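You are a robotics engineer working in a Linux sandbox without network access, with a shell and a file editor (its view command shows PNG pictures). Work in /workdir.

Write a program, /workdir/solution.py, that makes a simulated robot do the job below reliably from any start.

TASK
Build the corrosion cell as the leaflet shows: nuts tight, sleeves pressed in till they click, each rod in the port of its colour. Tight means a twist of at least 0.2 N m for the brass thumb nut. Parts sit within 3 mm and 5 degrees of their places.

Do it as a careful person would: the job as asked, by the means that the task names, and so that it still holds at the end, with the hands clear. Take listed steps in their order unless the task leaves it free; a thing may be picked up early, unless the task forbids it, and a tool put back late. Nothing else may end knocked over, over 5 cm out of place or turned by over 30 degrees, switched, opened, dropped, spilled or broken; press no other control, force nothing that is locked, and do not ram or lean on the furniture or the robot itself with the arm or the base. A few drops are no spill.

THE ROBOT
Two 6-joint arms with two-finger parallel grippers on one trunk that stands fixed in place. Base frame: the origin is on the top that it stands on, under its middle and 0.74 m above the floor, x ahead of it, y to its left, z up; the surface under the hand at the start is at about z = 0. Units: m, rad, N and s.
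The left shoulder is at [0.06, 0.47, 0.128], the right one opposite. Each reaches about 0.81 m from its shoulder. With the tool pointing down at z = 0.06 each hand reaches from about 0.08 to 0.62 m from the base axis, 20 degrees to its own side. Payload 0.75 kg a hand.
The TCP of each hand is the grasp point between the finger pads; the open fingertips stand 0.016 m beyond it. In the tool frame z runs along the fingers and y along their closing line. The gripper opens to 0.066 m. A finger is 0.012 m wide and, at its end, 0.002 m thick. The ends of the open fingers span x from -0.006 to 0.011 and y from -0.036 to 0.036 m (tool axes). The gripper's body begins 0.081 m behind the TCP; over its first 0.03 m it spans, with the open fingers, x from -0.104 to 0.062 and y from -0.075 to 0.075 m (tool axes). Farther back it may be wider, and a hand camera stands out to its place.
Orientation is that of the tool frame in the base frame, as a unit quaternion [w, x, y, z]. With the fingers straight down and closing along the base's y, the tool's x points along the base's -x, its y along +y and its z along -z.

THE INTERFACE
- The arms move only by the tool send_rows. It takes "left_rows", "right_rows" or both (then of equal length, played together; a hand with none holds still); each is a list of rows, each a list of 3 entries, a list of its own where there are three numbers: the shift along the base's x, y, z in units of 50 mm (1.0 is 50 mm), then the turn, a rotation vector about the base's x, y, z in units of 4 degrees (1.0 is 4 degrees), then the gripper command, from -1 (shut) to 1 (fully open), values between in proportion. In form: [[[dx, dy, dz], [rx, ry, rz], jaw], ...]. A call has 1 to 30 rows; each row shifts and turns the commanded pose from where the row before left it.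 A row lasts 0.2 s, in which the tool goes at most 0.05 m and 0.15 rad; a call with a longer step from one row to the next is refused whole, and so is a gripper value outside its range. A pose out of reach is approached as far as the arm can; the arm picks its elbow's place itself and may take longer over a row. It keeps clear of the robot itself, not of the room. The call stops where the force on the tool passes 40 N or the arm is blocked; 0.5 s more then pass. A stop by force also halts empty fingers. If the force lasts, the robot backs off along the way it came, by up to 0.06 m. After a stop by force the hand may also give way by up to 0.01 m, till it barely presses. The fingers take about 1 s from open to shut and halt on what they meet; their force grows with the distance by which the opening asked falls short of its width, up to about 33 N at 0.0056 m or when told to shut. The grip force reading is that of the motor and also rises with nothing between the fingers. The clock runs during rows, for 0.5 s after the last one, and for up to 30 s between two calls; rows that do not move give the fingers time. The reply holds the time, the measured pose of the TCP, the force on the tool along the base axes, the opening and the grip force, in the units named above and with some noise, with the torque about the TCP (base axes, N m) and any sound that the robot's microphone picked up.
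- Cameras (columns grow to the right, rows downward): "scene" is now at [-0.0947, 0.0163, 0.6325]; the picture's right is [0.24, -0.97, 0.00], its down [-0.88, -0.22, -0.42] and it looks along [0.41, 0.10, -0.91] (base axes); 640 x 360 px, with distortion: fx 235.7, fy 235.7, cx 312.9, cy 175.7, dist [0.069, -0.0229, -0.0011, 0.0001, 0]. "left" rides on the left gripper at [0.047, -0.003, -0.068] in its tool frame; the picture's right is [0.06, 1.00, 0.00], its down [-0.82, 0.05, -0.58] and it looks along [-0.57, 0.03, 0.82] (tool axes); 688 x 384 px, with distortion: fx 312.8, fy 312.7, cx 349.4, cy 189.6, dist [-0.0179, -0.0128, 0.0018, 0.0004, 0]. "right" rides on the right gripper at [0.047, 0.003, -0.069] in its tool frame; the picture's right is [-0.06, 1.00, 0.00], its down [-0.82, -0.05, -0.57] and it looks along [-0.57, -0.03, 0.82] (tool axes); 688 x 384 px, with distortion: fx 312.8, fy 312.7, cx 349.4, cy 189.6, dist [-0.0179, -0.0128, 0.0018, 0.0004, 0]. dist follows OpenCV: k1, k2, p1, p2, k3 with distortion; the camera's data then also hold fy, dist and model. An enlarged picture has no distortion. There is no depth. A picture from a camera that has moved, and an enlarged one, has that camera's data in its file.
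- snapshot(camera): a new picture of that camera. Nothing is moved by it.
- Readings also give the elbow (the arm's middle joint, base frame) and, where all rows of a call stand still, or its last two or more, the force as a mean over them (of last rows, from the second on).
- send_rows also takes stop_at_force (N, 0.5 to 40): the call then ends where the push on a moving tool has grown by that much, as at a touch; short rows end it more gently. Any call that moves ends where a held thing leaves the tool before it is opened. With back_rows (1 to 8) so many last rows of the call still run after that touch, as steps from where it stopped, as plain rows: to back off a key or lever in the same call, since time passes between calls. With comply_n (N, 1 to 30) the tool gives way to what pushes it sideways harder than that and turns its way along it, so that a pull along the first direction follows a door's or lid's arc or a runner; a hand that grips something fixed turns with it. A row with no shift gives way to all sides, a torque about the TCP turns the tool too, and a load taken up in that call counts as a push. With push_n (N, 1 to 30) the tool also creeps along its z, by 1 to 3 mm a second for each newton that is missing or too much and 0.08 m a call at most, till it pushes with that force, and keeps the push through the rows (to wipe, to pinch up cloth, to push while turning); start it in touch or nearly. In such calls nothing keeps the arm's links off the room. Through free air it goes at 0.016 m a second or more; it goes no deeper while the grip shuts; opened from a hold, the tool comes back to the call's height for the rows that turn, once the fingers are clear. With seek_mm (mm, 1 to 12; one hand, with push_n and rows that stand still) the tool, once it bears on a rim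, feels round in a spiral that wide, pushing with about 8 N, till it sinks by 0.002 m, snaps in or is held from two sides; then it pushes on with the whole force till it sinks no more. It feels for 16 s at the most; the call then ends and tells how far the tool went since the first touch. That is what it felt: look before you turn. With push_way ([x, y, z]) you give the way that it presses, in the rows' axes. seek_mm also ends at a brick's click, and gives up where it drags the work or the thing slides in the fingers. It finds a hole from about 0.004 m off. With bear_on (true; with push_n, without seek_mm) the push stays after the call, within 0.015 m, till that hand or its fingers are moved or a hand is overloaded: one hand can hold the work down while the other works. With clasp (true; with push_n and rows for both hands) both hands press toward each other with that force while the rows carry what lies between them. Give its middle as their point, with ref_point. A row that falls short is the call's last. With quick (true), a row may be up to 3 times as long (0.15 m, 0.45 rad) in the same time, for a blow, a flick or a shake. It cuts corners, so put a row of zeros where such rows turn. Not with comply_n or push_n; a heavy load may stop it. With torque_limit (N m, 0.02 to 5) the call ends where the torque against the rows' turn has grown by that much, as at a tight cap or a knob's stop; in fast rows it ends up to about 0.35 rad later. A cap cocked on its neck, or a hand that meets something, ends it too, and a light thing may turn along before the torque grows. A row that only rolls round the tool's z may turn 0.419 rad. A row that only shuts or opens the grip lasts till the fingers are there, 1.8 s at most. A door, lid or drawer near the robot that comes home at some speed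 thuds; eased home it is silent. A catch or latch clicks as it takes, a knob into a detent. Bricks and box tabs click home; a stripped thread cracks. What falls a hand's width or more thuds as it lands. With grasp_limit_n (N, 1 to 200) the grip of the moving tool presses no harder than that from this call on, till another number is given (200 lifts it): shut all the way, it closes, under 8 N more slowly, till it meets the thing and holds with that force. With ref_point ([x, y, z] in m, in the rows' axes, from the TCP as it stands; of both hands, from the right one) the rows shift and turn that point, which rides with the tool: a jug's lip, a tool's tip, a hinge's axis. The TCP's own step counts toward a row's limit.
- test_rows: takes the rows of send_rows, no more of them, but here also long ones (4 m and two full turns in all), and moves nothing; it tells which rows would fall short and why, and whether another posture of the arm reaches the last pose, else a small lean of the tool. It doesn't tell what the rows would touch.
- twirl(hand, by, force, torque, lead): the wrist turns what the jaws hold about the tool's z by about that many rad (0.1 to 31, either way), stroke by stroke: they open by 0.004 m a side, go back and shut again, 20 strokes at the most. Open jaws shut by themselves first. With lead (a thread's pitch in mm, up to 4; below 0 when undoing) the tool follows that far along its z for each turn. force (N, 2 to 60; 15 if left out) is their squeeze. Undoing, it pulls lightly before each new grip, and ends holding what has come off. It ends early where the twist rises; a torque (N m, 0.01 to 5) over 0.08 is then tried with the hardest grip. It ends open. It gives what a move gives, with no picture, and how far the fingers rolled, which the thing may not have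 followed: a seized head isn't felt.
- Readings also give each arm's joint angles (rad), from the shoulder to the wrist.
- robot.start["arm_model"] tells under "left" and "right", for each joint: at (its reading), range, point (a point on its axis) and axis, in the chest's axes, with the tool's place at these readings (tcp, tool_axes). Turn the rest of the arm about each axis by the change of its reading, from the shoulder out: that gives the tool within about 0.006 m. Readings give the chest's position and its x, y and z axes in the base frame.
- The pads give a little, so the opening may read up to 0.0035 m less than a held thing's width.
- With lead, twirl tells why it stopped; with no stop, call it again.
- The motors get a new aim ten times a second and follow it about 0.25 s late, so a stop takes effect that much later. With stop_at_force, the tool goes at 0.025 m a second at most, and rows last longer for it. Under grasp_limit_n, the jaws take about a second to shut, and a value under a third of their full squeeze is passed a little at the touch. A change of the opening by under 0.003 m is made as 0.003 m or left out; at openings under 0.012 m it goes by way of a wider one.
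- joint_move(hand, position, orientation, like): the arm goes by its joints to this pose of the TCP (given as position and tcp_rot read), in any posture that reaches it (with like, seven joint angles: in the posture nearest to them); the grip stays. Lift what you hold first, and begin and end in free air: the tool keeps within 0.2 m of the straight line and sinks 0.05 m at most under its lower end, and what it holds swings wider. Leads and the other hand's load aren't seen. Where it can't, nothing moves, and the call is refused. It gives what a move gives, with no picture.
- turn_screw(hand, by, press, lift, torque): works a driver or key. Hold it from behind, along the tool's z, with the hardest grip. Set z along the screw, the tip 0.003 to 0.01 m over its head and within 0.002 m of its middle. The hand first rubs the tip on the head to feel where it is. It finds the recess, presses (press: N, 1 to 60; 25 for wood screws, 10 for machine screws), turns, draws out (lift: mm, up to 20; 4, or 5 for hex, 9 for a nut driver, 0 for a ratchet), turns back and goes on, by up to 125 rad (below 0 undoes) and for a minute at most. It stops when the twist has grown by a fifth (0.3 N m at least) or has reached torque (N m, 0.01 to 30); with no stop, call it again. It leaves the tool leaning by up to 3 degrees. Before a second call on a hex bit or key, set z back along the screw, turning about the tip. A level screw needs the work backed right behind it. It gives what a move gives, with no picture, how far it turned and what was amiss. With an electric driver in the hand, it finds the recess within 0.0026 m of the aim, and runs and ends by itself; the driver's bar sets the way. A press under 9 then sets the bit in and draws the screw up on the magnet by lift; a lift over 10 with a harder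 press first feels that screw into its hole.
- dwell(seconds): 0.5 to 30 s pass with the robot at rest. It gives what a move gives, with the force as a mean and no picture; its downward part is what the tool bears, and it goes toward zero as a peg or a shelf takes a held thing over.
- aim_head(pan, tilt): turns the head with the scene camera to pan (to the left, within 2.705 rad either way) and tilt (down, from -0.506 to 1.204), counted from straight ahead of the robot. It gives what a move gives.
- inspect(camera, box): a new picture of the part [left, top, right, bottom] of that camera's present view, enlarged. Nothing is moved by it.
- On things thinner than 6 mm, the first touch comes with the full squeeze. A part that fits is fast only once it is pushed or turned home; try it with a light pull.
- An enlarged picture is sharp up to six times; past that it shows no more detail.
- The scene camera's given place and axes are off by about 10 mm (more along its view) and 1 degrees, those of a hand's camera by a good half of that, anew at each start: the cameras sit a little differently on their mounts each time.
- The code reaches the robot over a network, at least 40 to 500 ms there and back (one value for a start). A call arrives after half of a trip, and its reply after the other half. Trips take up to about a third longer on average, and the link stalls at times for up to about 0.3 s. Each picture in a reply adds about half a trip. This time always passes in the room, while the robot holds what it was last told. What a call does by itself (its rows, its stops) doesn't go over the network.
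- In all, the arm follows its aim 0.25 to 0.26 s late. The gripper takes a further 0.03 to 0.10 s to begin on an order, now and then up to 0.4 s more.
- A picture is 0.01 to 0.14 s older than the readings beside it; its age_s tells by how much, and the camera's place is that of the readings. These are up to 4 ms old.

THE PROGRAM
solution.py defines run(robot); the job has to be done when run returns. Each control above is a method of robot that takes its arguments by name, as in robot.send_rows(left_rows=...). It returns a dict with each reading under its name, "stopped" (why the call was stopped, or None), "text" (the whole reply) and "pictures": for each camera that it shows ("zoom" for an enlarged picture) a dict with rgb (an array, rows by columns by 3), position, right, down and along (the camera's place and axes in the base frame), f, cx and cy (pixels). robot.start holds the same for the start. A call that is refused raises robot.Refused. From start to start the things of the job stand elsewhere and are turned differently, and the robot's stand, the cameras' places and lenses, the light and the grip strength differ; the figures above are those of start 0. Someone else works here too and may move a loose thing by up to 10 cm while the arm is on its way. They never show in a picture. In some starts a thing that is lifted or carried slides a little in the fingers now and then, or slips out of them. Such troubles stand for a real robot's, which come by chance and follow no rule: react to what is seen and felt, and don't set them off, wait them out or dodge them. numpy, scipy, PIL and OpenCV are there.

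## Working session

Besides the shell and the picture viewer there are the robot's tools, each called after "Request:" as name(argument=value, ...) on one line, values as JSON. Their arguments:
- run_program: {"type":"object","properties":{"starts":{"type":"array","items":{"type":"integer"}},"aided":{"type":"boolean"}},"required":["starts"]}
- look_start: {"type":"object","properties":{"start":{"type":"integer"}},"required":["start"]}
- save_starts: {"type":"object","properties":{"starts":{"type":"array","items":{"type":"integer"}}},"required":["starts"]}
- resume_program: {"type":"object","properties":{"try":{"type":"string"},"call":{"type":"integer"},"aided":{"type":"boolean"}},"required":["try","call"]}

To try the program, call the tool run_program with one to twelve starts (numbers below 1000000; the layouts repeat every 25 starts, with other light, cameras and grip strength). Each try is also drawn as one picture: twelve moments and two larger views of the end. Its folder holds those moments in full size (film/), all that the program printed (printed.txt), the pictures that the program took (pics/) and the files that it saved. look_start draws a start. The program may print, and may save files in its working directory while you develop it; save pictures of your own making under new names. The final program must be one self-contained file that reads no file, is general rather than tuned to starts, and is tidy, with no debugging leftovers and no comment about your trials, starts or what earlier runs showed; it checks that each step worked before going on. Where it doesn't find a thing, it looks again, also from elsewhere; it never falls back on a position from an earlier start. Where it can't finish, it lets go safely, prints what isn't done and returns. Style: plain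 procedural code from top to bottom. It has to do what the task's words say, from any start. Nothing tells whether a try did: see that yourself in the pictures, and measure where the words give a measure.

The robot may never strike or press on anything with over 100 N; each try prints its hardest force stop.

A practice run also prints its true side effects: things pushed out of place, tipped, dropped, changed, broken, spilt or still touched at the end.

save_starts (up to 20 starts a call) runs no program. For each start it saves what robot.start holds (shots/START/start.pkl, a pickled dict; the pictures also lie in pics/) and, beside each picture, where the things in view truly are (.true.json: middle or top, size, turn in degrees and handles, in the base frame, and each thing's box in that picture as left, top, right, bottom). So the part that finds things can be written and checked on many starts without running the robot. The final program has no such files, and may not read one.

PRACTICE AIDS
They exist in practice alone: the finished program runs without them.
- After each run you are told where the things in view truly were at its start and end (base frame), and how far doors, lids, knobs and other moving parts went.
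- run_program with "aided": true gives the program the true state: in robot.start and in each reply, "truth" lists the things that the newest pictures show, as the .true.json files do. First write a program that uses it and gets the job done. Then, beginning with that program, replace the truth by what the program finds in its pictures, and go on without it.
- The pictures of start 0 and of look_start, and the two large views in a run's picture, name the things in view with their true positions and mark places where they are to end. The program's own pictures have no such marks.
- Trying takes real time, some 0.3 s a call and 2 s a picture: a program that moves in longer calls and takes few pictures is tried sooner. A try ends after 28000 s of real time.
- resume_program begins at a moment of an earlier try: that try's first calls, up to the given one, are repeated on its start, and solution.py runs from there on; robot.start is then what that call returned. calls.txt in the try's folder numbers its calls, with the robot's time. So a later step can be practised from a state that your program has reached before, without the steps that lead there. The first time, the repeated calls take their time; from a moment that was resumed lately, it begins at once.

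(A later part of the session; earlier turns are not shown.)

```bash
cd /workdir && cat src/c_vision.py src/d_motion.py
```

```text
# ---------------------------------------------------------------- pictures

def given_pose(picture):
    u, _, v = np.linalg.svd(np.c_[picture["right"], picture["down"], picture["along"]])
    return pose(picture["position"], u @ v)


def make_view(picture, camera):
    """A picture with its lens and the pose of its camera."""
    return {"rgb": cv2.GaussianBlur(picture["rgb"].astype(np.float32), (0, 0), 0.7), "camera": camera,
            "f": np.array([picture["f"], picture.get("fy", picture["f"])]),
            "centre": np.array([picture["cx"], picture["cy"]]),
            "dist": np.array(picture.get("dist", np.zeros(5)), float),
            "size": np.array(picture["rgb"].shape[1::-1]), "hidden": None}


def project(view, points):
    """Pixels of points; those far outside the lens's field land far outside the picture."""
    X = (np.asarray(points, float) - view["camera"][:3, 3]) @ view["camera"][:3, :3]
    n = X[..., :2] / np.maximum(X[..., 2:], 0.003)
    x, y, k = n[..., 0], n[..., 1], view["dist"]
    r2 = np.minimum(x * x + y * y, 3.0)
    s = 1 + r2 * (k[0] + r2 * (k[1] + r2 * k[4]))
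    xy = np.clip(x * y, -3, 3)
    bent = np.stack([x * s + 2 * k[2] * xy + k[3] * (r2 + 2 * np.minimum(x * x, 3)),
                     y * s + 2 * k[3] * xy + k[2] * (r2 + 2 * np.minimum(y * y, 3))], -1)
    return np.where(X[..., 2:] > 0.003, view["centre"] + view["f"] * bent, -1e4)


def on_plane(view, pixels, z):
    """Where the rays through these pixels meet the level plane at height z."""
    K = np.array([[view["f"][0], 0, view["centre"][0]], [0, view["f"][1], view["centre"][1]], [0, 0, 1]])
    n = cv2.undistortPoints(np.array(pixels, float).reshape(-1, 1, 2), K, view["dist"]).reshape(-1, 2)
    rays = np.c_[n, np.ones(len(n))] @ view["camera"][:3, :3].T
    eye = view["camera"][:3, 3]
    return eye + rays * ((z - eye[2]) / np.minimum(rays[:, 2], -1e-3))[:, None]


def sample(image, pixels):
    m = np.clip(pixels, -50, 5000).astype(np.float32)
    shape = m.shape[:-1]
    m = m.reshape(-1, shape[-1], 2)
    out = cv2.remap(image, m, None, cv2.INTER_LINEAR, borderMode=cv2.BORDER_REPLICATE)
    return out.reshape(shape + image.shape[2:])


def in_sight(view, pixels, margin=3):
    ok = ((pixels > margin) & (pixels < view["size"] - 1 - margin)).all(-1)
    if view["hidden"] is not None:
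        i = np.clip(pixels, 0, view["size"] - 1).astype(int)
        ok &= view["hidden"][i[..., 1], i[..., 0]] == 0
    return ok


# ---------------------------------------------------------------- fitting edge models
# A model has rims (x, y, z, radius), flanks (x, y, z0, z1, radius) of upright
# cylinders, and solids (x, y, z0, z1, radius) that hide what lies behind them.

def blocked(solids, points, eye):
    """Which points are hidden from the eye by one of these upright cylinders."""
    out = np.zeros(len(points), bool)
    d = eye - points
    dz = np.where(abs(d[:, 2]) < 1e-9, 1e-9, d[:, 2])
    flat = np.maximum((d[:, :2] ** 2).sum(1), 1e-12)
    for x, y, z0, z1, radius in solids:
        a, b = (z0 + 0.3 * MM - points[:, 2]) / dz, (z1 - 0.3 * MM - points[:, 2]) / dz
        first, last = np.maximum(np.minimum(a, b), 0), np.minimum(np.maximum(a, b), 1)
        to = np.array([x, y]) - points[:, :2]
        t = np.clip((to * d[:, :2]).sum(1) / flat, first, np.maximum(first, last))
        out |= (first < last) & (np.linalg.norm(to - t[:, None] * d[:, :2], axis=1) < radius - 0.15 * MM)
    return out


def outline(model, T, view, others=(), spacing=3.0):
    """Visible edge points of a model at pose T: points, tangents (both in its frame) and edge numbers."""
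    eye = apply(inverse(T), view["camera"][:3, 3])
    step = spacing * length(eye - (0, 0, model["middle"])) / view["f"][0]
    points, tangents, numbers = [], [], []
    for x, y, z, radius in model["rims"]:
        a = np.linspace(0, 2 * math.pi, int(np.clip(2 * math.pi * radius / step, 16, 160)), endpoint=False)
        points.append(np.c_[x + radius * np.cos(a), y + radius * np.sin(a), np.full(len(a), z)])
        tangents.append(np.c_[-np.sin(a), np.cos(a), 0 * a])
        numbers.append(np.full(len(a), len(numbers)))
    for x, y, z0, z1, radius in model["flanks"]:
        toward = math.atan2(eye[1] - y, eye[0] - x)
        spread = math.acos(min(1.0, radius / max(math.hypot(eye[0] - x, eye[1] - y), 1e-6)))
        z = np.linspace(z0, z1, int(np.clip((z1 - z0) / step, 4, 30)) if spread > 0.3 else 0)
        both = [np.c_[np.tile(np.add((x, y), polar(radius, toward + s * spread)), (len(z), 1)), z] for s in (1, -1)]
        points.append(np.vstack(both))
        tangents.append(np.repeat([UP, -UP], len(z), axis=0))
        numbers.append(np.full(2 * len(z), len(numbers)))
    points, tangents, numbers = np.vstack(points), np.vstack(tangents), np.concatenate(numbers)
    ok = ~blocked(model["solids"], points, eye) & in_sight(view, project(view, apply(T, points)))
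    for solids, S in others:
        wider = [(x, y, z0 - MM, z1 + MM, r + MM) for x, y, z0, z1, r in solids]
        ok &= ~blocked(wider, apply(inverse(S) @ T, points), apply(inverse(S), view["camera"][:3, 3]))
    return points[ok], tangents[ok], numbers[ok]


def edge_normals(view, T, points, tangents):
    pixels = project(view, apply(T, points))
    along = project(view, apply(T, points + 1e-4 * tangents)) - pixels
    normals = np.c_[along[:, 1], -along[:, 0]]
    return pixels, normals / np.maximum(np.linalg.norm(normals, axis=1), 1e-9)[:, None]


def find_edges(view, pixels, normals, reach):
    """Offset and contrast of the clearest edge near each pixel, along its normal."""
    t = np.arange(-reach - 1, reach + 1.01, 0.5)
    profile = sample(view["rgb"], pixels[:, None] + normals[:, None] * t[:, None])
    level = profile.mean((1, 2))[:, None]
    slope = np.linalg.norm(profile[:, 3:] - profile[:, :-3], axis=2) / np.sqrt(level / 100 + 0.15)
    t = t[:-3] + 0.75
    peak = np.zeros_like(slope)
    peak[:, 1:-1] = slope[:, 1:-1] * (slope[:, 1:-1] >= slope[:, 2:]) * (slope[:, 1:-1] > slope[:, :-2])
    i = np.clip((np.sqrt(peak) / (1 + (t / reach) ** 2)).argmax(1), 1, len(t) - 2)
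    k = np.arange(len(pixels))
    a, b, c = slope[k, i - 1], slope[k, i], slope[k, i + 1]
    return t[i] + 0.25 * np.clip((a - c) / np.minimum(a - 2 * b + c, -1e-6), -1, 1), peak[k, i]


def fit_edges(views, edges_of, guess, doubt, reach, faint=6.0):
    """Moves a pose from the guess till the edges lie on the pictures' edges.

    doubt is the guess's spread along and about its own axes, reach the widest
    search in metres. Returns the pose, the share of edge points that were met
    and the pose's covariance.
    """
    doubt = np.maximum(np.array(doubt, float), 1e-7)
    T, share, weight = guess, 0.0, np.diag(1 / doubt ** 2)
    for part in (1.0, 1.0, 0.6, 0.35, 0.2, 0.1, 0.0, 0.0):
        rows, offsets, trust, scales = [], [], [], []
        for view in views:
            points, tangents = edges_of(T, view)[:2]
            if len(points) < 6:
                continue
            distance = length(apply(T, points.mean(0)) - view["camera"][:3, 3])
            window = max(2.0, part * reach * view["f"][0] / distance)
            pixels, normals = edge_normals(view, T, points, tangents)
            offset, contrast = find_edges(view, pixels, normals, window)
            rows.append(np.stack([((project(view, apply(nudged(T, 1e-5 * e), points)) - pixels) * normals).sum(1)
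                                  for e in np.eye(6)], 1) / 1e-5)
            offsets.append(offset)
            trust.append(np.clip(contrast / faint - 0.5, 0, 1))
            scales.append(np.full(len(points), window / 3))
        if not rows:
            return guess, 0.0, np.diag(doubt ** 2)
        J, offset, trust, scale = np.vstack(rows), *map(np.concatenate, (offsets, trust, scales))
        back, x = difference(T, guess), np.zeros(6)
        for widen in (3, 2, 1, 1, 1):
            w = trust / (1 + ((offset - J @ x) / (scale * widen)) ** 2) ** 2 / (3 * scale) ** 2
            weight = J.T @ (J * w[:, None]) + np.diag(1 / doubt ** 2)
            x = np.linalg.solve(weight, J.T @ (w * offset) + back / doubt ** 2)
        T = nudged(T, x)
        share = float(((abs(offset - J @ x) < 1.0) & (trust > 0.3)).mean()) * min(1.0, len(offset) / 30)
    return T, share, np.linalg.inv(weight)


def fit_model(views, model, guess, doubt, reach, others=()):
    return fit_edges(views, lambda T, view: outline(model, T, view, others), guess, doubt, reach, model["faint"])


def edge_scores(view, model, T, shifts, blur, others=()):
    """How well the model's edges meet the picture's when it is shifted by each of these."""
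    points, tangents, _ = outline(model, T, view, others)
    if len(points) < 12:
        return np.zeros(len(shifts))
    some = np.linspace(0, len(points) - 1, min(len(points), 110)).astype(int)
    normals = edge_normals(view, T, points[some], tangents[some])[1]
    pixels = project(view, apply(T, points[some]) + shifts[:, None])
    soft = cv2.GaussianBlur(view["rgb"], (0, 0), blur)
    soft = np.sqrt(soft + 15) * 20
    du, dv = (sample(cv2.Sobel(soft, cv2.CV_32F, *d) / 8 * blur * 2.5, pixels) for d in ((1, 0), (0, 1)))
    across = np.linalg.norm(du * normals[:, :1] + dv * normals[:, 1:], axis=2)
    along = np.linalg.norm(du * normals[:, 1:] - dv * normals[:, :1], axis=2)
    seen = in_sight(view, pixels)
    return (np.tanh((across - along) / (2 * model["faint"])) * seen).sum(1) / np.maximum(seen.sum(1), 0.7 * len(some))


def search_model(view, model, guess, radius, doubt, others=(), turns=(0.0,), count=4):
    """Fits of a model at the best matching places within a radius of the guess, the best first."""
    distance = length(apply(guess, (0, 0, model["middle"])) - view["camera"][:3, 3])
    step = max(radius / 45, 0.8 * MM, 1.5 * distance / view["f"][0])
    ticks = np.arange(-int(radius / step), int(radius / step) + 1) * step
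    shifts = np.array([(x, y, 0) for x in ticks for y in ticks if math.hypot(x, y) <= radius])
    blur, starts = max(1.0, 0.6 * step * view["f"][0] / distance), []
    for turn in turns:
        T = guess @ upright(0, 0, 0, turn)
        scores = edge_scores(view, model, T, shifts, blur, others)
        for _ in range(count):
            i = scores.argmax()
            starts.append((scores[i], shifted(T, shifts[i])))
            scores[np.linalg.norm(shifts - shifts[i], axis=1) < 3 * step] = -1
    starts.sort(key=lambda start: -start[0])
    fits = [fit_model([view], model, T, doubt, 2 * step + doubt[2] / 2, others) for _, T in starts[:count]]
    return sorted(fits, key=lambda fit: -fit[1])


# ---------------------------------------------------------------- moving

FRICTION = np.array([2.5, 10, 9, 3, 3, 2]) * 0.001      # how far each joint trails its command, rad
ENCODER_STEP = 2 * math.pi / 4096
DITHER = (1.6, -1.4, 1.2, -1.0, 0.8, -0.5, 0.0)


class Trouble(Exception):
    """A step did not work out as planned."""


def new_arm(robot, side, things):
    arm = {"robot": robot, "side": side, "things": things, "opening": FULL_OPENING, "load": None, "grip": None,
           "base": np.eye(4), "offsets": np.zeros(6), "mount": CAMERA_MOUNT[side], "fingers": CAMERA_MOUNT[side],
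           "sightings": []}
    take_reply(arm, robot.start)
    arm["aim"] = arm["q"].copy()
    return arm


def take_reply(arm, reply):
    side = arm["side"]
    q = np.array(reply[side + "_joint angles"])[[0, 1, 3, 4, 5, 6]]
    arm["q"] = np.round(q / ENCODER_STEP) * ENCODER_STEP * ((-1, 1, 1, -1, 1, -1) if side == "left" else 1)
    arm["width"] = reply[side + "_gripper_width"]
    arm["force"] = np.array(reply.get(side + "_mean force", reply[side + "_ft_force"]))
    arm["reply"] = reply
    return reply


def hand_at(arm, q=None):
    """Where the hand truly is at these joint readings (the latest, if none are given)."""
    return arm["base"] @ forward(arm["side"], (arm["q"] if q is None else q) + arm["offsets"])


def camera_at(arm, q=None):
    return hand_at(arm, q) @ arm["mount"]


def joints_for(arm, T):
    """The joint readings that put the hand at T; None if the arm cannot take them."""
    q = backward(arm["side"], inverse(arm["base"]) @ T)
    if q is None or (q < JOINT_LOW + 0.03).any() or (q > JOINT_HIGH - 0.03).any() or q[4] < 0.25 or abs(q[3]) > 2:
        return None
    return q - arm["offsets"]


def need_joints(arm, T):
    q = joints_for(arm, T)
    if q is None:
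        raise Trouble("a pose is out of the %s arm's reach" % arm["side"])
    return q


def strain(q):
    """How awkward a posture is: nearly stretched, twisted or close to a joint's end."""
    return (6 * max(0, 0.8 - q[2]) ** 2 + 25 * max(0, 0.56 - q[2]) + 0.3 * q[3] ** 2 + 0.02 * q[5] ** 2
            + 8 * max(0, abs(q[5]) - 2.8) + 8 * max(0, q[4] - 2.05) + 3 * max(0, 0.6 - q[4])
            + 4 * max(0, q[2] - 2.75) + 4 * max(0, -1.3 - q[1]))


def rows_between(poses, opening):
    """Rows that lead through these poses."""
    rows, jaw = [], float(np.clip(2 * opening / FULL_OPENING - 1, -1, 1))
    for A, B in zip(poses, poses[1:]):
        shift, turn = B[:3, 3] - A[:3, 3], rot_log(B[:3, :3] @ A[:3, :3].T)
        n = max(1, math.ceil(max(length(shift) / 0.048, length(turn) / 0.145)))
        rows += [[(shift / n / 0.05).tolist(), (turn / n / (4 * DEG)).tolist(), jaw]] * n
    return rows


def play(arm, path, **options):
    """Runs the joints through a path, a row for each step. Returns why it stopped, or None."""
    side = arm["side"]
    rows = rows_between([forward(side, q) for q in [arm["aim"]] + list(path)], arm["opening"])
    for i in range(0, len(rows), 30):
        reply = take_reply(arm, arm["robot"].send_rows(**{side + "_rows": rows[i:i + 30]}, **options))
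        if reply["stopped"]:
            arm["aim"] = arm["q"].copy()
            return reply["stopped"]
    arm["aim"] = arm["q"].copy() if "push_n" in options else np.array(path[-1])
    return None


def play_freely(arm, path):
    stopped = play(arm, path)
    if stopped:
        raise Trouble("the %s arm was stopped on its way: %s" % (arm["side"], stopped))


def set_opening(arm, opening, **options):
    arm["opening"] = opening
    return play(arm, [arm["aim"]], **options)


def learn_sag(arm, gain):
    """Takes over a share of the gap between the joints' readings and what the command should give."""
    arm["aim"] = arm["aim"] + gain * (arm["q"] - arm["aim"])


def against_friction(start, path):
    """The path with each joint led by its friction while it moves, and centred again at the end."""
    steps = np.diff(np.vstack([start] + list(path)), axis=0)
    lead = FRICTION * np.tanh(steps * len(path) / 0.002)
    return list(np.array(path) + lead) + [path[-1] + lead[-1], path[-1]]


def straight_path(arm, A, B, step):
    shift, turn = B[:3, 3] - A[:3, 3], rot_log(B[:3, :3] @ A[:3, :3].T)
    n = max(1, math.ceil(max(length(shift) / step, length(turn) / (step * 5))))
    return [need_joints(arm, pose(A[:3, 3] + shift * t, rot_exp(turn * t) @ A[:3, :3]))
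            for t in np.arange(1, n + 1) / n]


def glide(arm, T, step=0.012):
    """Moves the hand straight to T."""
    play_freely(arm, against_friction(arm["aim"], straight_path(arm, hand_at(arm, arm["aim"]), T, step)))


def dither_to(arm, T):
    """Moves the hand to T close by, shaking the joints to the middle of their friction."""
    path = straight_path(arm, hand_at(arm, arm["aim"]), T, 0.012)
    play_freely(arm, path[:-1] + [path[-1] + (FRICTION + 0.0015) * a for a in DITHER])


def settle(arm, T, level=1.0 * MM, height=1.5 * MM, tries=4):
    """Corrects the hand till it reads as being at T."""
    for attempt in range(tries):
        error = hand_at(arm)[:3, 3] - T[:3, 3]
        if length(error[:2]) < level and abs(error[2]) < height:
            return
        learn_sag(arm, 0.9 if attempt == 0 else 0.6)
        glide(arm, T)


def balls_of(arm):
    balls = hand_points(max(arm["opening"], arm["width"]))
    return balls if arm["load"] is None else np.vstack([balls, load_points(arm["load"]["kind"], arm["grip"])])


def route(arm, goal):
    """Joint waypoints to the goal that keep clear of everything, by way of raised poses where needed."""
    side, start, balls = arm["side"], arm["aim"], balls_of(arm)
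    around = obstacles(arm["things"], [arm["load"]])
    gap = lambda q: clearance(side, q, hand_at(arm, q), balls, around)
    ends = [(hand_at(arm, q)[:3, 3], min(gap(q), 0.015) - 0.002) for q in (start, goal)]

    def is_clear(a, b):
        n = 2 + int(length((b - a) * (0.6, 0.6, 0.45, 0.2, 0.22, 0.11)) / 0.012)
        for t in sorted(np.arange(1, n + 1) / n, key=lambda t: (t * 7.3) % 1):
            q = a + (b - a) * t
            p = hand_at(arm, q)[:3, 3]
            if gap(q) < min([0.022] + [g + 0.15 * max(0, length(p - e) - 0.02) for e, g in ends]):
                return False
        return True

    def lifts(q):
        """Postures above q: straight up while the arm reaches, then drawn back at the shoulder."""
        chains, T = [[q]], hand_at(arm, q)
        for height in (0.04, 0.08, 0.13, 0.19, 0.26):
            up = joints_for(arm, raised(T, height))
            last = chains[-1][-1]
            if up is None or up[2] < 0.45 or abs(up - last).max() > 0.8:
                up = last + (0, -0.12, 0, 0, min(0.1, max(0, 2.12 - last[4])), 0)
            chains.append(chains[-1] + [up])
        return chains

    ups, downs, known = lifts(start), lifts(goal), {}
    for i, j in sorted(np.ndindex(6, 6), key=lambda ij: (sum(ij), abs(ij[0] - ij[1]))):
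        way = ups[i] + downs[j][::-1]
        legs = [("across", i, j)] + [("up", k) for k in range(i)] + [("down", k) for k in range(j)]
        pairs = [(ups[i][-1], downs[j][-1])] + list(zip(ups[i], ups[i][1:])) + list(zip(downs[j], downs[j][1:]))
        if all(known[leg] if leg in known else known.setdefault(leg, is_clear(*pair)) for leg, pair in zip(legs, pairs)):
            return way
    raise Trouble("the %s arm finds no clear way" % side)


def travel_joints(arm, goal):
    """Goes to a posture by a clear route, easing in and out."""
    way = np.array(route(arm, goal))
    marks = [0.0]
    for a, b in zip(way, way[1:]):
        A, B = forward(arm["side"], a), forward(arm["side"], b)
        marks.append(marks[-1] + max(1e-6, length(B[:3, 3] - A[:3, 3]) / 0.04, abs(b - a).max() / 0.14))
    n = math.ceil(marks[-1] * (1.0 if arm["load"] is None else 1.3)) + 3
    pace = np.minimum(1.0, np.minimum(np.arange(1, n + 1), np.arange(n, 0, -1)) / 3)
    at = np.cumsum(pace) / pace.sum() * marks[-1]
    path = np.stack([np.interp(at, marks, way[:, j]) for j in range(6)], 1)
    play_freely(arm, list(path[:-1]) + [goal + (FRICTION + 0.0015) * a for a in DITHER[2:]])
    learn_sag(arm, 1.0)


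def travel(arm, T):
    travel_joints(arm, need_joints(arm, T))


def park(arm):
    """Lifts the arm out of the other's way and of the scene camera's view."""
    travel_joints(arm, np.array([0.55 if arm["side"] == "left" else -0.55, -0.35, 1.5, 0.0, 1.75, 0.0]))
```

```bash
cd /workdir && cat src/e_look.py src/f_handle.py
```

```text
# ---------------------------------------------------------------- the hand cameras

UPRIGHT = 0.004                 # how far, in rad, a standing part may seem to lean to a calibrated camera
LOOK = np.array([-0.31, 0.0, 0.951])    # the line of sight, in the tool's axes, that stays clear of the fingers


def finger_mask(view, hand, opening):
    mask = np.zeros(view["size"][::-1], np.uint8)
    for s in (1, -1):
        corners = [(x * MM, s * (y * MM + opening / 2), (16 - h) * MM) for h in (0, 20, 40, 58)
                   for x in finger_section(h)[:2] for y in finger_section(h)[2:]]
        pixels = np.clip(project(view, apply(hand, corners)), -4000, 4000)
        cv2.fillConvexPoly(mask, cv2.convexHull(pixels.astype(np.int32)), 1)
    return cv2.dilate(mask, np.ones((3, 3), np.uint8), iterations=2 + int(view["f"][0] / 300))


def zoom_box(view, points, least):
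    """The box of a camera's whole picture that holds these points, at least `least` pixels wide."""
    pixels = np.clip(project(view, points), 0, view["size"])
    shape = view["size"] / view["size"][0]
    span = min(view["size"][0], max(least, *((np.ptp(pixels, axis=0) + 16) / shape))) * shape
    corner = np.clip((pixels.min(0) + pixels.max(0) - span) / 2, 0, view["size"] - span)
    return [int(v) for v in (*corner, *(corner + span))]


def look(arm, points=None):
    """A calibrated view from the hand's camera, enlarged on these points if some are given."""
    side, robot = arm["side"], arm["robot"]
    box = None
    if points is not None:
        box = zoom_box(make_view(robot.start["pictures"][side], camera_at(arm)), points, 120)
    if box is None or box[2] - box[0] > 600:
        picture = robot.snapshot(camera=side)["pictures"][side]
    else:
        picture = robot.inspect(camera=side, box=box)["pictures"]["zoom"]
    q = backward(side, given_pose(picture) @ inverse(CAMERA_MOUNT[side]))
    if q is not None and abs(q - arm["q"]).max() < 0.03:
        arm["q"] = q
    view = make_view(picture, camera_at(arm))
    view["q"] = arm["q"]
    view["hidden"] = finger_mask(view, hand_at(arm), arm["width"])
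    return view


def extent(kind, T, margin=0.0):
    """The corners of a box round a part."""
    r, top = MODELS[kind]["radius"] + margin, MODELS[kind]["top"]
    return apply(T, [polar(r, a) + (z,) for a in np.arange(8) * math.pi / 4 for z in (0, top)])


def finger_edges(opening):
    t = np.linspace(0.08, 0.95, 16)[:, None]
    lines = [(edge + (0, opening / 2, 0)) * (1, s, 1) for s in (1, -1) for edge in FINGER_EDGES]
    return (np.vstack([a + (b - a) * t for a, b in lines]),
            np.vstack([np.tile((b - a) / length(b - a), (len(t), 1)) for a, b in lines]))


def calibrate_fingers(arm):
    """Finds the fingers in the hand's own camera, which sits differently on its mount each time."""
    side, views = arm["side"], []
    for opening in (0.02, FULL_OPENING):
        set_opening(arm, opening)
        picture = arm["robot"].inspect(camera=side, box=[170, 90, 530, 290])["pictures"]["zoom"]
        views.append(dict(make_view(picture, CAMERA_MOUNT[side]), edges=finger_edges(arm["width"])))
    guesses = [pose(CAMERA_MOUNT[side][:3, :3] @ (u, v, 0)) for u in (0, -0.007, 0.007) for v in (0, -0.007, 0.007)]
    T, share, _ = max((fit_edges(views, lambda T, view: view["edges"], guess, [0.007] * 3 + [0.012] * 3, 0.006, 12)
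                       for guess in guesses), key=lambda fit: fit[1])
    if share < 0.6:
        return False
    arm["mount"] = arm["fingers"] = inverse(T) @ CAMERA_MOUNT[side]
    return True


def robust_fit(misfit, x, priors):
    """Gauss-Newton steps on residuals in units of their spread; large ones, but for the priors, count less."""
    for _ in range(3):
        r = misfit(x)
        J = np.stack([(misfit(x + 1e-5 * e) - r) / 1e-5 for e in np.eye(len(x))], 1)
        w = np.ones(len(r))
        for _ in range(5):
            step = np.linalg.lstsq(J * w[:, None], -r * w, rcond=None)[0]
            w[priors:] = (1 + ((r + J @ step)[priors:] / 2.5) ** 2) ** -0.5
        x = x + step
    return x


def calibrate_arm(arm):
    """Fits the joints' offsets and the camera's mount to all sightings of large parts so far."""
    side, sightings = arm["side"], arm["sightings"]
    marks = {s["mark"]: inverse(arm["base"]) @ camera_at(arm, s["q"]) @ s["seen"] for s in sightings}
    spread = np.array([0.001, 0.006, 0.008, 0.04, 0.04, 0.04, 0.002, 0.001, 0.003, 0.005, 0.008, 0.005])

    def unpack(x):
        places = {mark: upright(T[0, 3] + d[0], T[1, 3] + d[1], 0, yaw_of(T) + d[2])
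                  for (mark, T), d in zip(marks.items(), x[12:].reshape(-1, 3))}
        return x[:6], nudged(np.eye(4), x[6:12]) @ arm["fingers"], places

    def misfit(x):
        offsets, mount, places = unpack(x)
        return np.concatenate([x[:12] / spread] + [
            s["weight"] @ difference(s["seen"], inverse(forward(side, s["q"] + offsets) @ mount)
                                     @ raised(places[s["mark"]], s["z"])) for s in sightings])

    x = np.r_[arm["offsets"], difference(np.eye(4), arm["mount"] @ inverse(arm["fingers"])), np.zeros(3 * len(marks))]
    arm["offsets"], arm["mount"], places = unpack(robust_fit(misfit, x, 12))
    return {mark: arm["base"] @ T for mark, T in places.items()}


def add_sighting(arm, view, T, covariance, mark, z=0.0):
    floor = np.diag([0.2 * MM] * 3 + [0.001] * 3) ** 2
    arm["sightings"].append({"q": view["q"], "seen": inverse(view["camera"]) @ T, "mark": mark, "z": z,
                             "weight": np.linalg.inv(np.linalg.cholesky(covariance + floor))})
    return calibrate_arm(arm)[mark]


def viewpoint(arm, target, distance, heading=0.0, pitch=0.0, margin=0.02):
    """A clear pose that has the camera look at a point, with about this heading (from the arm's own) and pitch."""
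    side, balls, around = arm["side"], balls_of(arm), obstacles(arm["things"], [arm["load"]])
    wishes = [(abs(turn) + 2.5 * abs(lean) + 12 * far, turn, lean, far)
              for turn in np.arange(-9, 9) * 20 * DEG for lean in np.arange(-3, 5) * 10 * DEG for far in (0, 0.04, 0.09)]
    best = None
    for cost, turn, lean, far in sorted(wishes):
        if best is not None and cost >= best[0]:
            break
        R = tool_axes(bearing(side, target) + heading + turn, pitch + lean)
        T = pose(target - R @ (LOOK * (distance + far) + CAMERA_MOUNT[side][:3, 3]), R)
        q = joints_for(arm, T)
        if q is not None and (best is None or cost + strain(q) < best[0]):
            if clearance(side, q, T, balls, around) > margin:
                best = (cost + strain(q), T)
    if best is None:
        raise Trouble("the %s arm finds no place to look from" % side)
    return best[1]


def screens(things, part):
    """The things near a part that may hide some of it."""
    return [(MODELS[t["kind"]]["solids"], t["pose"]) for t in things
            if t is not part and t["kind"] in MODELS and t["pose"] is not None and apart(t["pose"], part["pose"]) < 0.2]


# ---------------------------------------------------------------- choosing grips

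def grasp_pose(kind, T, heading, pitch, way):
    """The hand's pose on a part at T; for a ring, way tells which side of it is pinched."""
    grip, R = GRIPS[kind], tool_axes(heading, pitch)
    pinch = apply(T, (0, 0, grip["height"])) + way * grip["aside"] * R[:, 1]
    return pose(pinch - R @ (0 if kind == "nut" else 2 * MM, 0, TIP[2] - grip["depth"]), R)


def pose_cost(arm, T, others, balls, around):
    """How awkward or tight it is to have the hand at T and at the other poses; None if it cannot be."""
    postures = [joints_for(arm, P) for P in [T] + others]
    if any(q is None or abs(q - postures[0]).max() > 1.2 for q in postures):
        return None
    gap = min(clearance(arm["side"], q, P, balls, around) for q, P in zip(postures, [T] + others))
    return None if gap < 1.5 * MM else max(map(strain, postures)) + 0.008 / min(gap, 0.03)


def backed_off(T, distance):
    return shifted(T, -distance * T[:3, 2])


def pick_cost(arm, part, T, around):
    kind = part["kind"]
    return pose_cost(arm, T, [backed_off(T, HOVER), raised(T, LIFT[kind])], hand_points(GRIPS[kind]["opening"]), around)


def place_cost(arm, kind, T, rise, around):
    return pose_cost(arm, T, [raised(T, rise)], hand_points(GRIPS[kind]["width"] + LOOSE), around)


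def plan_grasp(arms, part, seat, rise, pitches):
    """The best arm, heading, pitch and way to take a part such that it can then be put on its seat."""
    kind, best = part["kind"], None
    headings = np.arange(24) * 15 * DEG
    for arm in arms:
        around = obstacles(arm["things"], [part])
        for pitch in pitches:
            for way in (1, -1) if GRIPS[kind]["aside"] else (1,):
                base = (1.5 if pitch >= 0 else 2.2) * abs(pitch)
                if best is not None and base + 0.5 >= best[0]:
                    continue
                picks = [pick_cost(arm, part, grasp_pose(kind, part["pose"], h, pitch, way), around) for h in headings]
                turn = yaw_of(seat) - yaw_of(part["pose"])
                places = [place_cost(arm, kind, grasp_pose(kind, seat, h + turn, pitch, way), rise, around)
                          for h in headings]
                if kind != "lid":
                    places = [min((c for c in places if c is not None), default=None)] * len(headings)
                for heading, a, b in zip(headings, picks, places):
                    if a is not None and b is not None and (best is None or base + a + b < best[0]):
                        best = (base + a + b, arm, (heading, pitch, way))
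    return best


def place_pose(arm, seat, rise):
    """The seat, turned about its axis as suits the arm best unless the part is keyed."""
    kind, around = arm["load"]["kind"], obstacles(arm["things"], [arm["load"]])
    seats = [seat @ upright(0, 0, 0, turn) for turn in np.arange(1 if kind == "lid" else 36) * 10 * DEG]
    costs = [(place_cost(arm, kind, S @ inverse(arm["grip"]), rise, around), i) for i, S in enumerate(seats)]
    costs = [c for c in costs if c[0] is not None]
    if not costs:
        raise Trouble("the %s cannot be put in its place as it is held" % kind)
    return seats[min(costs)[1]]


# ---------------------------------------------------------------- taking hold

HOVER = 0.045
LOOSE = 0.009
LIFT = {"jar": 0.04, "gasket": 0.04, "lid": 0.04, "nut": 0.04, "sleeve": 0.04, "rod": 0.055, "long rod": 0.055}


def measure(arm, part, radius, view=None):
    """Finds a standing part within a radius of where it is thought to be."""
    kind, things = part["kind"], arm["things"]
    view = view or look(arm, extent(kind, part["pose"], radius))
    lean = 0.02 if "rod" in kind else UPRIGHT
    keyed = kind in ("stand", "lid")
    others = screens(things, part) + ([([(0, 0, 0, 0.036, 0.02)], part["pose"])] if "rod" in kind else [])
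    doubt = [0.003, 0.003, 0.0015, lean, lean, 0.05 if keyed else 0]
    T, share, _ = search_model(view, MODELS[kind], part["pose"], radius, doubt, others)[0]
    note('measure',kind,dbg(view,kind,(kind,T),others=others),fmt(T),'%.2f'%share,'was',fmt(part['pose'])); keep(view,kind,T=T)
    if share < 0.45:
        return False
    part["pose"] = T if "rod" in kind else upright(*T[:3, 3], yaw_of(T))
    return True


def see_load(arm, view=None):
    """Measures how the held part sits in the fingers. Returns whether it is there."""
    kind = arm["load"]["kind"]
    view = view or look(arm, extent(kind, hand_at(arm) @ arm["grip"], 0.006))
    hand, model = hand_at(arm), MODELS[kind]
    pinch = hand @ pose((0, 0, 0.008))
    part = inverse(pinch) @ hand @ arm["grip"]

    def edges_of(T, view):
        points, tangents, _ = outline(model, T @ part, view)
        return apply(part, points), tangents @ part[:3, :3].T

    doubt = [0.002, 0.001, 0.002, 0.02, 0.05, 0.03 if kind in ("lid", "jar", "gasket") else 0]
    fits = [fit_edges([view], edges_of, nudged(pinch, np.array(x)), doubt, 0.003, model["faint"])
            for x in [(0,) * 6, (0, 0, 0.003, 0, 0, 0), (0, 0, 0, 0, 0.04, 0), (0, 0, 0, 0, -0.04, 0)]]
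    T, share, _ = max(fits, key=lambda fit: fit[1])
    note('load',kind,dbg(view,'load_'+kind,(kind,T@part)),'%.2f'%share,difference(pinch,T)*[1e3,1e3,1e3,57.3,57.3,57.3],fmt(T@part)); keep(view,'load_'+kind,T=T@part,hand=hand)
    if share < 0.4:
        return False
    arm["grip"] = inverse(hand) @ T @ part
    return True


def pick(arm, part, how):
    kind, grip = part["kind"], GRIPS[part["kind"]]
    arm["opening"] = grip["opening"]
    travel(arm, backed_off(grasp_pose(kind, part["pose"], *how), HOVER))
    if not measure(arm, part, 0.012):
        raise Trouble("the %s is not where it was" % kind)
    T = grasp_pose(kind, part["pose"], *how)
    glide(arm, backed_off(T, 0.025))
    glide(arm, T, 0.008)
    note('at grasp',fmt(inverse(T)@hand_at(arm)))
    settle(arm, T, 1.2 * MM, 1.2 * MM)
    measure(arm, part, 0.003)
    note('settled',fmt(inverse(T)@hand_at(arm)))
    set_opening(arm, 0.0)
    note('closed',arm['width'],arm['reply'][arm['side']+'_grip_force'],fmt(inverse(T)@hand_at(arm)))
    if not grip["width"] - 0.0045 < arm["width"] < grip["width"] + 0.003:
        raise Trouble("the %s was missed" % kind)
    arm["load"], arm["grip"] = part, inverse(hand_at(arm)) @ part["pose"]
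    glide(arm, raised(hand_at(arm), LIFT[kind]), 0.01)
    learn_sag(arm, 1.0)
    if not see_load(arm):
        raise Trouble("the %s is not in the hand" % kind)


# ---------------------------------------------------------------- putting in place

def come_down(arm, T, rise=0.008):
    """Comes down on T from a little above, each joint from the side from which it will go on."""
    goal = need_joints(arm, T)
    back = need_joints(arm, raised(T, rise)) - goal
    back = np.sign(back) * np.maximum(abs(back), FRICTION)
    lead = FRICTION * np.sign(back)
    play_freely(arm, [goal + back + 1.5 * lead] * 2 + [goal + back * t - lead for t in (0.7, 0.35, 0.1, 0, 0)] + [goal])


def line_up(arm, target, tolerance):
    """Brings the held part to rest at the target pose."""
    for attempt in range(5):
        T = target @ inverse(arm["grip"])
        come_down(arm, T)
        view = look(arm, extent(arm["load"]["kind"], target, 0.006))
        error = difference(target, hand_at(arm) @ arm["grip"])
        note('line_up',error*[1e3,1e3,1e3,57.3,57.3,57.3])
        if length(error[:2]) < tolerance and abs(error[2]) < 2 * MM:
            return True
        learn_sag(arm, 1.0 if attempt == 0 else 0.5)
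    return False


def sink(arm, T, step=0.005, **options):
    """Lowers the hand straight to T. Returns how far above it the hand stays."""
    play(arm, against_friction(arm["aim"], straight_path(arm, hand_at(arm, arm["aim"]), T, step)), **options)
    note('sink',(hand_at(arm)[:3,3]-T[:3,3])*1e3,arm['force'],arm['width'])
    return hand_at(arm)[2, 3] - T[2, 3]


def let_go(arm, rise=0.05):
    kind = arm["load"]["kind"]
    arm["load"]["pose"] = hand_at(arm) @ arm["grip"]
    glide(arm, hand_at(arm))
    set_opening(arm, GRIPS[kind]["width"] + LOOSE)
    arm["load"] = None
    glide(arm, raised(hand_at(arm), rise), 0.01)
```

```bash
cd /workdir && cat my/z_hooks.py my/x_common.py my/x3.py my/x6.py my/x7.py my/x8.py my/x9.py my/x10.py my/t8.py my/dev.py
```

```text
# ---- development hooks (not part of the final program)
import os as _os, pickle as _pk, time as _time, functools as _ft, traceback as _tb
np.set_printoptions(precision=2,suppress=True,linewidth=200)
_LOG=open('log.txt','w'); _os.makedirs('dbg',exist_ok=True)
_S={'calls':0,'clock':0,'n':0,'t0':_time.time(),'truth':None}
def note(*a): print('[%d|%.0f]'%(_S['calls'],_S['clock']),*a,file=_LOG,flush=True)
def fmt(T): return '(%.1f %.1f %.1f | tilt %.1f %.1f yaw %.1f)'%(*(T[:3,3]*1000),T[0,2]/DEG,T[1,2]/DEG,yaw_of(T)/DEG)
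class Wrap:
    def __init__(s,rb): s.rb=rb; s.start=rb.start; s.Refused=rb.Refused
    def __getattr__(s,name):
        def call(**k):
            r=getattr(s.rb,name)(**k); _S['calls']+=1; _S['clock']=r.get('clock',_S['clock'])
            if r.get('truth'): _S['truth']=r['truth']
            opts={a:b for a,b in k.items() if not a.endswith('_rows')}
            extra=[l for l in r['text'].split('\n') if not l.startswith(('clock','left_','right_','chest','head pan','left joints allow','right joints allow','taken')) and 'times; it has' not in l]
            if name not in('snapshot','inspect') and (opts or r['stopped'] or extra):
                h=k.get('hand') or ('left' if 'left_rows' in k else 'right')
                note('   >',name,opts,'F',r.get(h+'_ft_force'),'w',r.get(h+'_gripper_width'),'|',' / '.join(extra)[:420])
            return r
        return call
def _draw(view,P):
    im=np.ascontiguousarray((255*(np.clip(view['rgb'][:,:,::-1],0,255)/255)**0.8).astype(np.uint8))
    for k,pts in enumerate(P):
        for u in project(view,pts):
            if abs(u).max()<3000: cv2.circle(im,tuple(int(v) for v in u*8),7,[(255,0,255),(0,255,255),(255,255,0)][k%3],-1,cv2.LINE_AA,3)
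    return im
def dbg(view,name,*items,others=()):
    _S['n']+=1
    cv2.imwrite('dbg/%03d_%s.jpg'%(_S['n'],name.replace(' ','_')),_draw(view,[apply(T,outline(MODELS[k],T,view,others,7)[0]) for k,T in items]))
    return _S['n']
_make_view=make_view
def make_view(picture,camera):
    v=_make_view(picture,camera); v['raw']=picture; return v
def keep(view,name,**extra):
    d={k:v for k,v in view.items() if k not in('rgb','raw','hidden')}; d['pic']={k:v for k,v in view['raw'].items() if k!='rgb'}
    d['jpg']=cv2.imencode('.png',view['raw']['rgb'])[1]; d['hidden']=None if view['hidden'] is None else cv2.imencode('.png',view['hidden'])[1]; d.update(extra)
    _pk.dump(d,open('dbg/%03d_%s.pkl'%(_S['n'],name.replace(' ','_')),'wb'))
def save_state(name,arms,**more):
    _pk.dump(dict(arms={s:{k:v for k,v in a.items() if k not in('robot',)} for s,a in arms.items()},calls=_S['calls'],**more),open('state_%s.pkl'%name,'wb')); note('STATE',name,'call',_S['calls'])
def load_state(path,robot):
    d=_pk.load(open(path,'rb')); _S['calls']=d['calls']
    st=_pk.load(open('/workdir/shots/0/start.pkl','rb'))
    robot.start=dict(robot.start,pictures=st['pictures'])
    for a in d['arms'].values(): a['robot']=robot
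    return d
KN={'stand':'stand','jar':'jar','gasket':'gasket','lid':'lid','nut':'nut','sleeve':'sleeve'}
def things_from_truth(tr):
    out=[]
    for t in tr:
        w=t['name'].split(); k=KN.get(w[-1]) or ('long rod' if w[0]=='green' else 'rod')
        out.append(dict(kind=k,colour=w[0],pose=upright(*t['centre'][:2],t['foot_top_z'][0],(t['yaw']+90)*DEG)))
    rods=[t['pose'] for t in out if 'rod' in t['kind']]
    out.append(dict(kind='rack',pose=upright(*np.mean([T[:2,3] for T in rods],0),0,yaw_of(rods[0]))))
    return out
def first(things,kind,i=0): return [t for t in things if t['kind']==kind][i]
def calib(arm,part,count=5,fingers=True):
    kind=part['kind']; model=MODELS[kind]
    for i,(hd,pitch) in enumerate([(0,0),(1.7,0.1),(0,0.4),(-1.7,-0.15),(-2.6,-0.3)][:count]):
        travel(arm,viewpoint(arm,part['pose'][:3,3]+(0,0,model['middle']*0.6),0.24 if kind=='lid' else 0.29,hd,pitch,0.03))
        if i==0 and fingers: note("fingers",calibrate_fingers(arm),fmt(CAMERA_MOUNT[arm['side']]@inverse(arm['fingers'])))
        v=look(arm,extent(kind,part['pose'],0.025 if i==0 else 0.01))
        gs=[shifted(part['pose'],(a,b,0)) for a in (-.012,0,.012) for b in (-.012,0,.012)] if i<5 else [part["pose"]]
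        T,share,cov=max((fit_model([v],model,g,[.01,.01,.008,.05,.05,.08],0.008) for g in gs),key=lambda f:f[1])
        T,share,cov=fit_model([v],model,T,[.01,.01,.008,.05,.05,.08],0.002)
        n=dbg(v,'cal_'+kind,(kind,T)); keep(v,'cal_'+kind,T=T)
        part['pose']=add_sighting(arm,v,T,cov,kind)
        note('cal',n,fmt(T),'%.2f'%share,'->',fmt(part['pose']),'off',arm['offsets']*1e3,'tool',fmt(arm['mount']@inverse(arm['fingers'])))
def anchor(L,stand_pose_right,stand_pose_left):
    L['base']=stand_pose_right@inverse(stand_pose_left)@L['base']
def start_up(robot):
    things=things_from_truth(robot.start['truth']); things.append(dict(kind='leaflet',pose=upright(0.44,0,0)))
    arms={s:new_arm(robot,s,things) for s in SHOULDER}; L,R=arms['left'],arms['right']
    park(L); park(R); robot.aim_head(pan=0,tilt=1.0)
    stand=first(things,'stand'); calib(R,stand); park(R); SR=stand['pose']
    calib(L,first(things,'lid'),4); calib(L,stand,2,False); anchor(L,SR,stand['pose']); stand['pose']=SR
    first(things,'lid')['pose']=calibrate_arm(L)['lid']
    save_state('cal',arms); return arms
def scene(robot,p,w=110):
    pic=robot.start['pictures']['scene']; v=make_view(pic,given_pose(pic))
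    if 'scene' not in _S: _S['scene']=robot.snapshot(camera='scene')['pictures']['scene']
    v=make_view(_S['scene'],given_pose(_S['scene'])); r=robot.inspect(camera='scene',box=zoom_box(v,[p],w)); _S['n']+=1
    cv2.imwrite('dbg/%03d_scene.jpg'%_S['n'],r['pictures']['zoom']['rgb'][:,:,::-1])
    note('scene',_S['n'],[(t['name'].split()[-1],t['centre'],t['foot_top_z'],t.get('yaw')) for t in r.get('truth',[]) if length(np.subtract(t['centre'][:2],p[:2]))<0.08])
exec(open('/workdir/my/x_common.py').read())
def simple(robot,arms,part,seat,rise,entry):
    c,arm,how=plan_grasp(arms,part,seat,rise,np.array([0,10,20,30,40])*DEG); note('plan',part['kind'],c,arm['side'],np.array(how)*57.3)
    pick(arm,part,how)
    S=place_pose(arm,seat,rise); travel(arm,raised(S,rise)@inverse(arm['grip'])); see_load(arm)
    if rise>entry+0.02: glide(arm,raised(S,entry+0.004)@inverse(arm['grip']))
    line_up(arm,raised(S,entry),0.6*MM); see_load(arm); scene(robot,S[:3,3]+(0,0,0.02))
    T=S@inverse(arm['grip'])
    for h in (entry-0.008,0,-0.004,-0.008): sink(arm,raised(T,h))
    see_load(arm); let_go(arm); note('put',fmt(inverse(S)@part['pose'])); scene(robot,S[:3,3]+(0,0,0.02))
    return arm
def run(robot):
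    robot=Wrap(robot); arms=start_up(robot); L,R=arms['left'],arms['right']; things=L['things']; stand=first(things,'stand')
    jar=first(things,'jar'); simple(robot,[L],jar,raised(stand['pose'],0.012),0.125,0.008)
    travel(L,viewpoint(L,jar['pose'][:3,3]+(0,0,0.06),0.2)); measure(L,jar,0.005)
    save_state('jar',arms)
    g=first(things,'gasket'); simple(robot,[L],g,raised(jar['pose'],0.075),0.05,0.012)
    travel(L,viewpoint(L,jar['pose'][:3,3]+(0,0,0.08),0.2)); measure(L,g,0.005)
    travel(L,viewpoint(L,jar['pose'][:3,3]+(0,0,0.08),0.2,0,0.9)); measure(L,g,0.005)
    save_state('gasket',arms)
exec(open('/workdir/my/x_common.py').read())
def run(robot):
    robot=Wrap(robot); d=load_state('/workdir/runs/011_start13/state_gasket.pkl',robot); arms=d['arms']; L,R=arms['left'],arms['right']; things=L['things']
    stand=first(things,'stand'); lid=first(things,'lid'); first(things,'gasket')['pose']=raised(stand['pose'],0.083); first(things,'jar')['pose']=raised(stand['pose'],0.009)
    S=raised(stand['pose'],0.094); rise=0.05
    c,arm,how=plan_grasp([L],lid,S,rise,np.array([0,10,20,30,40])*DEG); note('plan',c,np.array(how)*57.3)
    pick(L,lid,how); travel(L,raised(S,rise)@inverse(L['grip'])); see_load(L)
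    line_up(L,raised(S,0.031),0.6*MM); see_load(L); scene(robot,S[:3,3]+(0,0,0.02)); T=S@inverse(L['grip'])
    save_state('lidover',arms)
    for h in (0.019,0.010,0,-0.005):
        if sink(L,raised(T,h))>0.004: break
    scene(robot,S[:3,3]+(0,0,0.02)); see_load(L)
    if hand_at(L)[2,3]-T[2,3]>0.004:
        play(L,[L['aim']],push_n=10,seek_mm=5,push_way=[0,0,-1]); note(fmt(inverse(T)@hand_at(L))); scene(robot,S[:3,3]+(0,0,0.02))
    if hand_at(L)[2,3]-T[2,3]>0.004: return
    let_go(L); park(L); lid['pose']=S
    travel(R,viewpoint(R,S[:3,3]+(0,0,0.01),0.22)); measure(R,lid,0.005)
    travel(R,viewpoint(R,S[:3,3]+(0,0,0.01),0.22,0,0.9)); measure(R,lid,0.005); scene(robot,S[:3,3]+(0,0,0.02))
    save_state('lid',arms)
exec(open('/workdir/my/x_common.py').read())
def run(robot):
    robot=Wrap(robot); d=load_state('/workdir/runs/014_start13/state_lid.pkl',robot); arms=d['arms']; L,R=arms['left'],arms['right']; things=L['things']
    stand=first(things,'stand'); lid=first(things,'lid'); nut=first(things,'nut',2)
    S=stand['pose']@upright(STUDS[2][0]*MM,STUDS[2][1]*MM,0.104); rise=0.045
    c,arm,how=plan_grasp([R],nut,S,rise,[0]); note('plan',c,np.array(how)*57.3)
    pick(R,nut,how); S=place_pose(R,S,rise); travel(R,raised(S,rise)@inverse(R['grip'])); see_load(R)
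    line_up(R,raised(S,0.021),0.6*MM); see_load(R); scene(robot,S[:3,3]+(0,0,0.02),70); T=S@inverse(R['grip'])
    save_state('nutover',arms)
    def st(): note('at',fmt(inverse(S)@hand_at(R)@R['grip']),R['q']*57.3,R['reply']['right_ft_torque'])
    play(R,[R['aim']]*10,push_n=4); st(); see_load(R); scene(robot,S[:3,3]+(0,0,0.02),70)
    save_state('nuton',arms)
    for i in range(3):
        take_reply(R,robot.twirl(hand='right',by=6.28,lead=1.5,torque=0.35)); R['aim']=R['q'].copy(); st(); v=look(R,extent('nut',raised(S,0.012),0.02)); dbg(v,'tw',('nut',raised(S,0.012))); scene(robot,S[:3,3]+(0,0,0.02),70)
    print(R['reply']['text'])
exec(open('/workdir/my/x_common.py').read())
def run(robot):
    robot=Wrap(robot); d=load_state('/workdir/runs/015_start13/state_nutover.pkl',robot); arms=d['arms']; L,R=arms['left'],arms['right']; things=L['things']
    stand=first(things,'stand'); lid=first(things,'lid'); nut=first(things,'nut',2)
    S=stand['pose']@upright(STUDS[2][0]*MM,STUDS[2][1]*MM,0.104); S=upright(*S[:3,3])
    def st(see=True):
        if see: see_load(R)
        note('at',fmt(inverse(S)@hand_at(R)@R['grip']),R['q']*1e3,R['force'],R['reply']['right_ft_torque'])
    st()
    for i in range(5):
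        play(R,[R['aim']+(0,0.005,0,0,0,0),R['aim']+(0,0.010,0,0,0,0)]); st()
    scene(robot,S[:3,3]+(0,0,0.02),70)
    save_state('nuton',arms)
    for i in range(4):
        play(R,[R['aim']+(0,0,0,0,0,0.1*k) for k in range(1,6)]); st()
    scene(robot,S[:3,3]+(0,0,0.02),70)
    save_state('nutturned',arms)
exec(open('/workdir/my/x_common.py').read())
def run(robot):
    robot=Wrap(robot); d=load_state('/workdir/runs/016_start13/state_nuton.pkl',robot); arms=d['arms']; L,R=arms['left'],arms['right']; things=L['things']
    stand=first(things,'stand'); lid=first(things,'lid'); nut=first(things,'nut',2)
    S=stand['pose']@upright(STUDS[2][0]*MM,STUDS[2][1]*MM,0.104); S=upright(*S[:3,3])
    def st(): note('hand',fmt(inverse(S)@hand_at(R)@pose(R=rot_y(math.pi))),R['q']*1e3,R['force'],R['reply']['right_ft_torque'],R['width'])
    st(); nut['pose']=raised(S,0.007)
    play(R,[R['aim']-(0,0.018,0,0,0,0)]); st()
    for i in range(7):
        take_reply(R,robot.twirl(hand='right',by=6.28,lead=1.25,torque=0.35)); R['aim']=R['q'].copy(); R['opening']=R['width']; measure(R,nut,0.002); st(); scene(robot,S[:3,3]+(0,0,0.02),70)
        if 'stopped: ' in R['reply']['text']: break
    save_state('nuttight',arms)
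def run(robot):
    out=[]; arms={s:new_arm(robot,s,[]) for s in SHOULDER}
    cmd={}
    for s,a in arms.items():
        F=forward(s,a['q']); cmd[s]=backward(s,pose(F[:3,3],tool_axes(0))); out.append((s,'start',cmd[s].copy(),a['q'].copy()))
    def go(goal,n=None):
        m=n or max(3,max(int(abs(goal[s]-cmd[s]).max()/0.07)+1 for s in cmd)); R={}
        for s in cmd:
            R[s]=rows_between([forward(s,cmd[s]+(goal[s]-cmd[s])*t) for t in np.linspace(0,1,m+1)],0.066); cmd[s]=goal[s].copy()
        k=max(map(len,R.values()))
        for s in R: R[s]+= [[[0,0,0],[0,0,0],1]]*(k-len(R[s]))
        for i in range(0,k,30): r=robot.send_rows(left_rows=R['left'][i:i+30],right_rows=R['right'][i:i+30]); assert not r['stopped'],r['stopped']
        for a in arms.values(): take_reply(a,r)
    def post(r,z,p,h): return {s:backward(s,pose(SHOULDER[s]*(1,1,0)+(r,0,z),tool_axes(h,p*DEG))) for s in cmd}
    go({s:cmd[s]+(0,-0.3,0,0,0,0) for s in cmd})
    for r,z,p,h in [(.3,.33,0,0),(.2,.2,0,0),(.28,.2,0,1.5),(.36,.2,0,-1.5),(.44,.2,0,0),(.5,.2,0,2.5),(.5,.2,20,0),(.56,.22,20,0),(.62,.2,35,0),(.56,.28,30,0),(.45,.2,25,1.3),(.45,.2,25,-1.3),(.35,.2,-15,0),(.35,.25,40,0)]:
        g=post(r,z,p,h); go(g)
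        for sg in (1,-1):
            d=sg*np.array([1,1,-1,1,1,1])*0.05
            go({s:g[s]+d for s in g},3); go(g,8)
            for s in g: out.append((s,sg,g[s].copy(),arms[s]['q'].copy()))
    _pk.dump(out,open('sag.pkl','wb'))
exec(open('/workdir/my/dev.py').read())
np.set_printoptions(precision=1)
def levers(q):
    T=forward('left',np.r_[0,q[1:]]); e=rot_y(q[1])@UPPER_ARM; f=math.sin(q[1]+q[2])*FOREARM; h=T[:3,2]*0.1
    return e[0],f,h[0]
for r in (4,13,1):
    D=pickle.load(open('/workdir/runs/018_start%d/sag.pkl'%r,'rb'))
    for side in SHOULDER:
        d=[x for x in D if x[0]==side]; M=[];H=[];Q=[]
        for a,b in zip(d[1::2],d[2::2]):
            M.append((a[3]+b[3])/2-a[2]); H.append((a[3]-b[3])/2*[1,1,-1,1,1,1]); Q.append(a[2])
        M,H=np.array(M)*1e3,np.array(H)*1e3
        if r==13 and side=='right':
            for q,m,h in zip(Q,M,H): print(np.array(levers(q))*100,m,h)
        Lv=np.array([levers(q) for q in Q]); t1=(Lv@[1,0.62,0.3]); t2=Lv@[0,1,0.5]
        f=lambda t,y: np.r_[np.polyfit(t,y,1),np.std(y-np.polyval(np.polyfit(t,y,1),t))]
        print(r,side,'start',(d[0][3]-d[0][2])*1e3,'sag sh',f(t1,M[:,1]),'el',f(t2,M[:,2]),'wr',f(Lv[:,2],M[:,4]),'| fr',H.mean(0),'sh',f(t1,H[:,1]),'el',f(t2,H[:,2]))
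import sys,pickle,glob,os
for f in sorted(glob.glob('/workdir/src/[a-y]_*.py')): exec(compile(open(f).read(),f,'exec'))
np.set_printoptions(precision=2,suppress=True,linewidth=200)
def draw(view,items,sc=1,gamma=1.0):
    im=(255*(np.clip(view['rgb'][:,:,::-1],0,255)/255)**gamma).astype(np.uint8); im=cv2.resize(im,None,fx=sc,fy=sc,interpolation=cv2.INTER_CUBIC)
    for k,it in enumerate(items):
        P=apply(it[1],outline(it[0],it[1],view,it[2] if len(it)>2 else (),spacing=6)[0]) if isinstance(it,tuple) else it
        for u in project(view,P):
            if abs(u).max()<3000: cv2.circle(im,tuple(int(v) for v in ((u+0.5)*sc-0.5)*8),6,[(255,0,255),(0,255,255),(255,255,0)][k%3],-1,cv2.LINE_AA,3)
    return im
def sheet(I,cols,name='/workdir/my/a.png',size=None):
    size=size or I[0].shape[1::-1]; I=[cv2.resize(i,size,interpolation=cv2.INTER_AREA) for i in I]
    while len(I)%cols: I.append(np.zeros_like(I[0]))
    cv2.imwrite(name,np.vstack([np.hstack(I[i:i+cols]) for i in range(0,len(I),cols)]))

def fmt(T): return '(%.1f %.1f %.1f | tilt %.2f %.2f yaw %.2f)'%(*(T[:3,3]*1000),T[0,2]/DEG,T[1,2]/DEG,yaw_of(T)/DEG)
def load_view(f,camera=None):
    d=pickle.load(open(f,'rb')); pic=dict(d['pic'],rgb=cv2.imdecode(d['jpg'],cv2.IMREAD_COLOR))
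    v=make_view(pic,d['camera'] if camera is None else camera); v.update({k:x for k,x in d.items() if k not in('jpg','hidden','camera','pic')}); v['raw']=pic
    v['hidden']=None if d['hidden'] is None else cv2.imdecode(d['hidden'],0)
    return v
```

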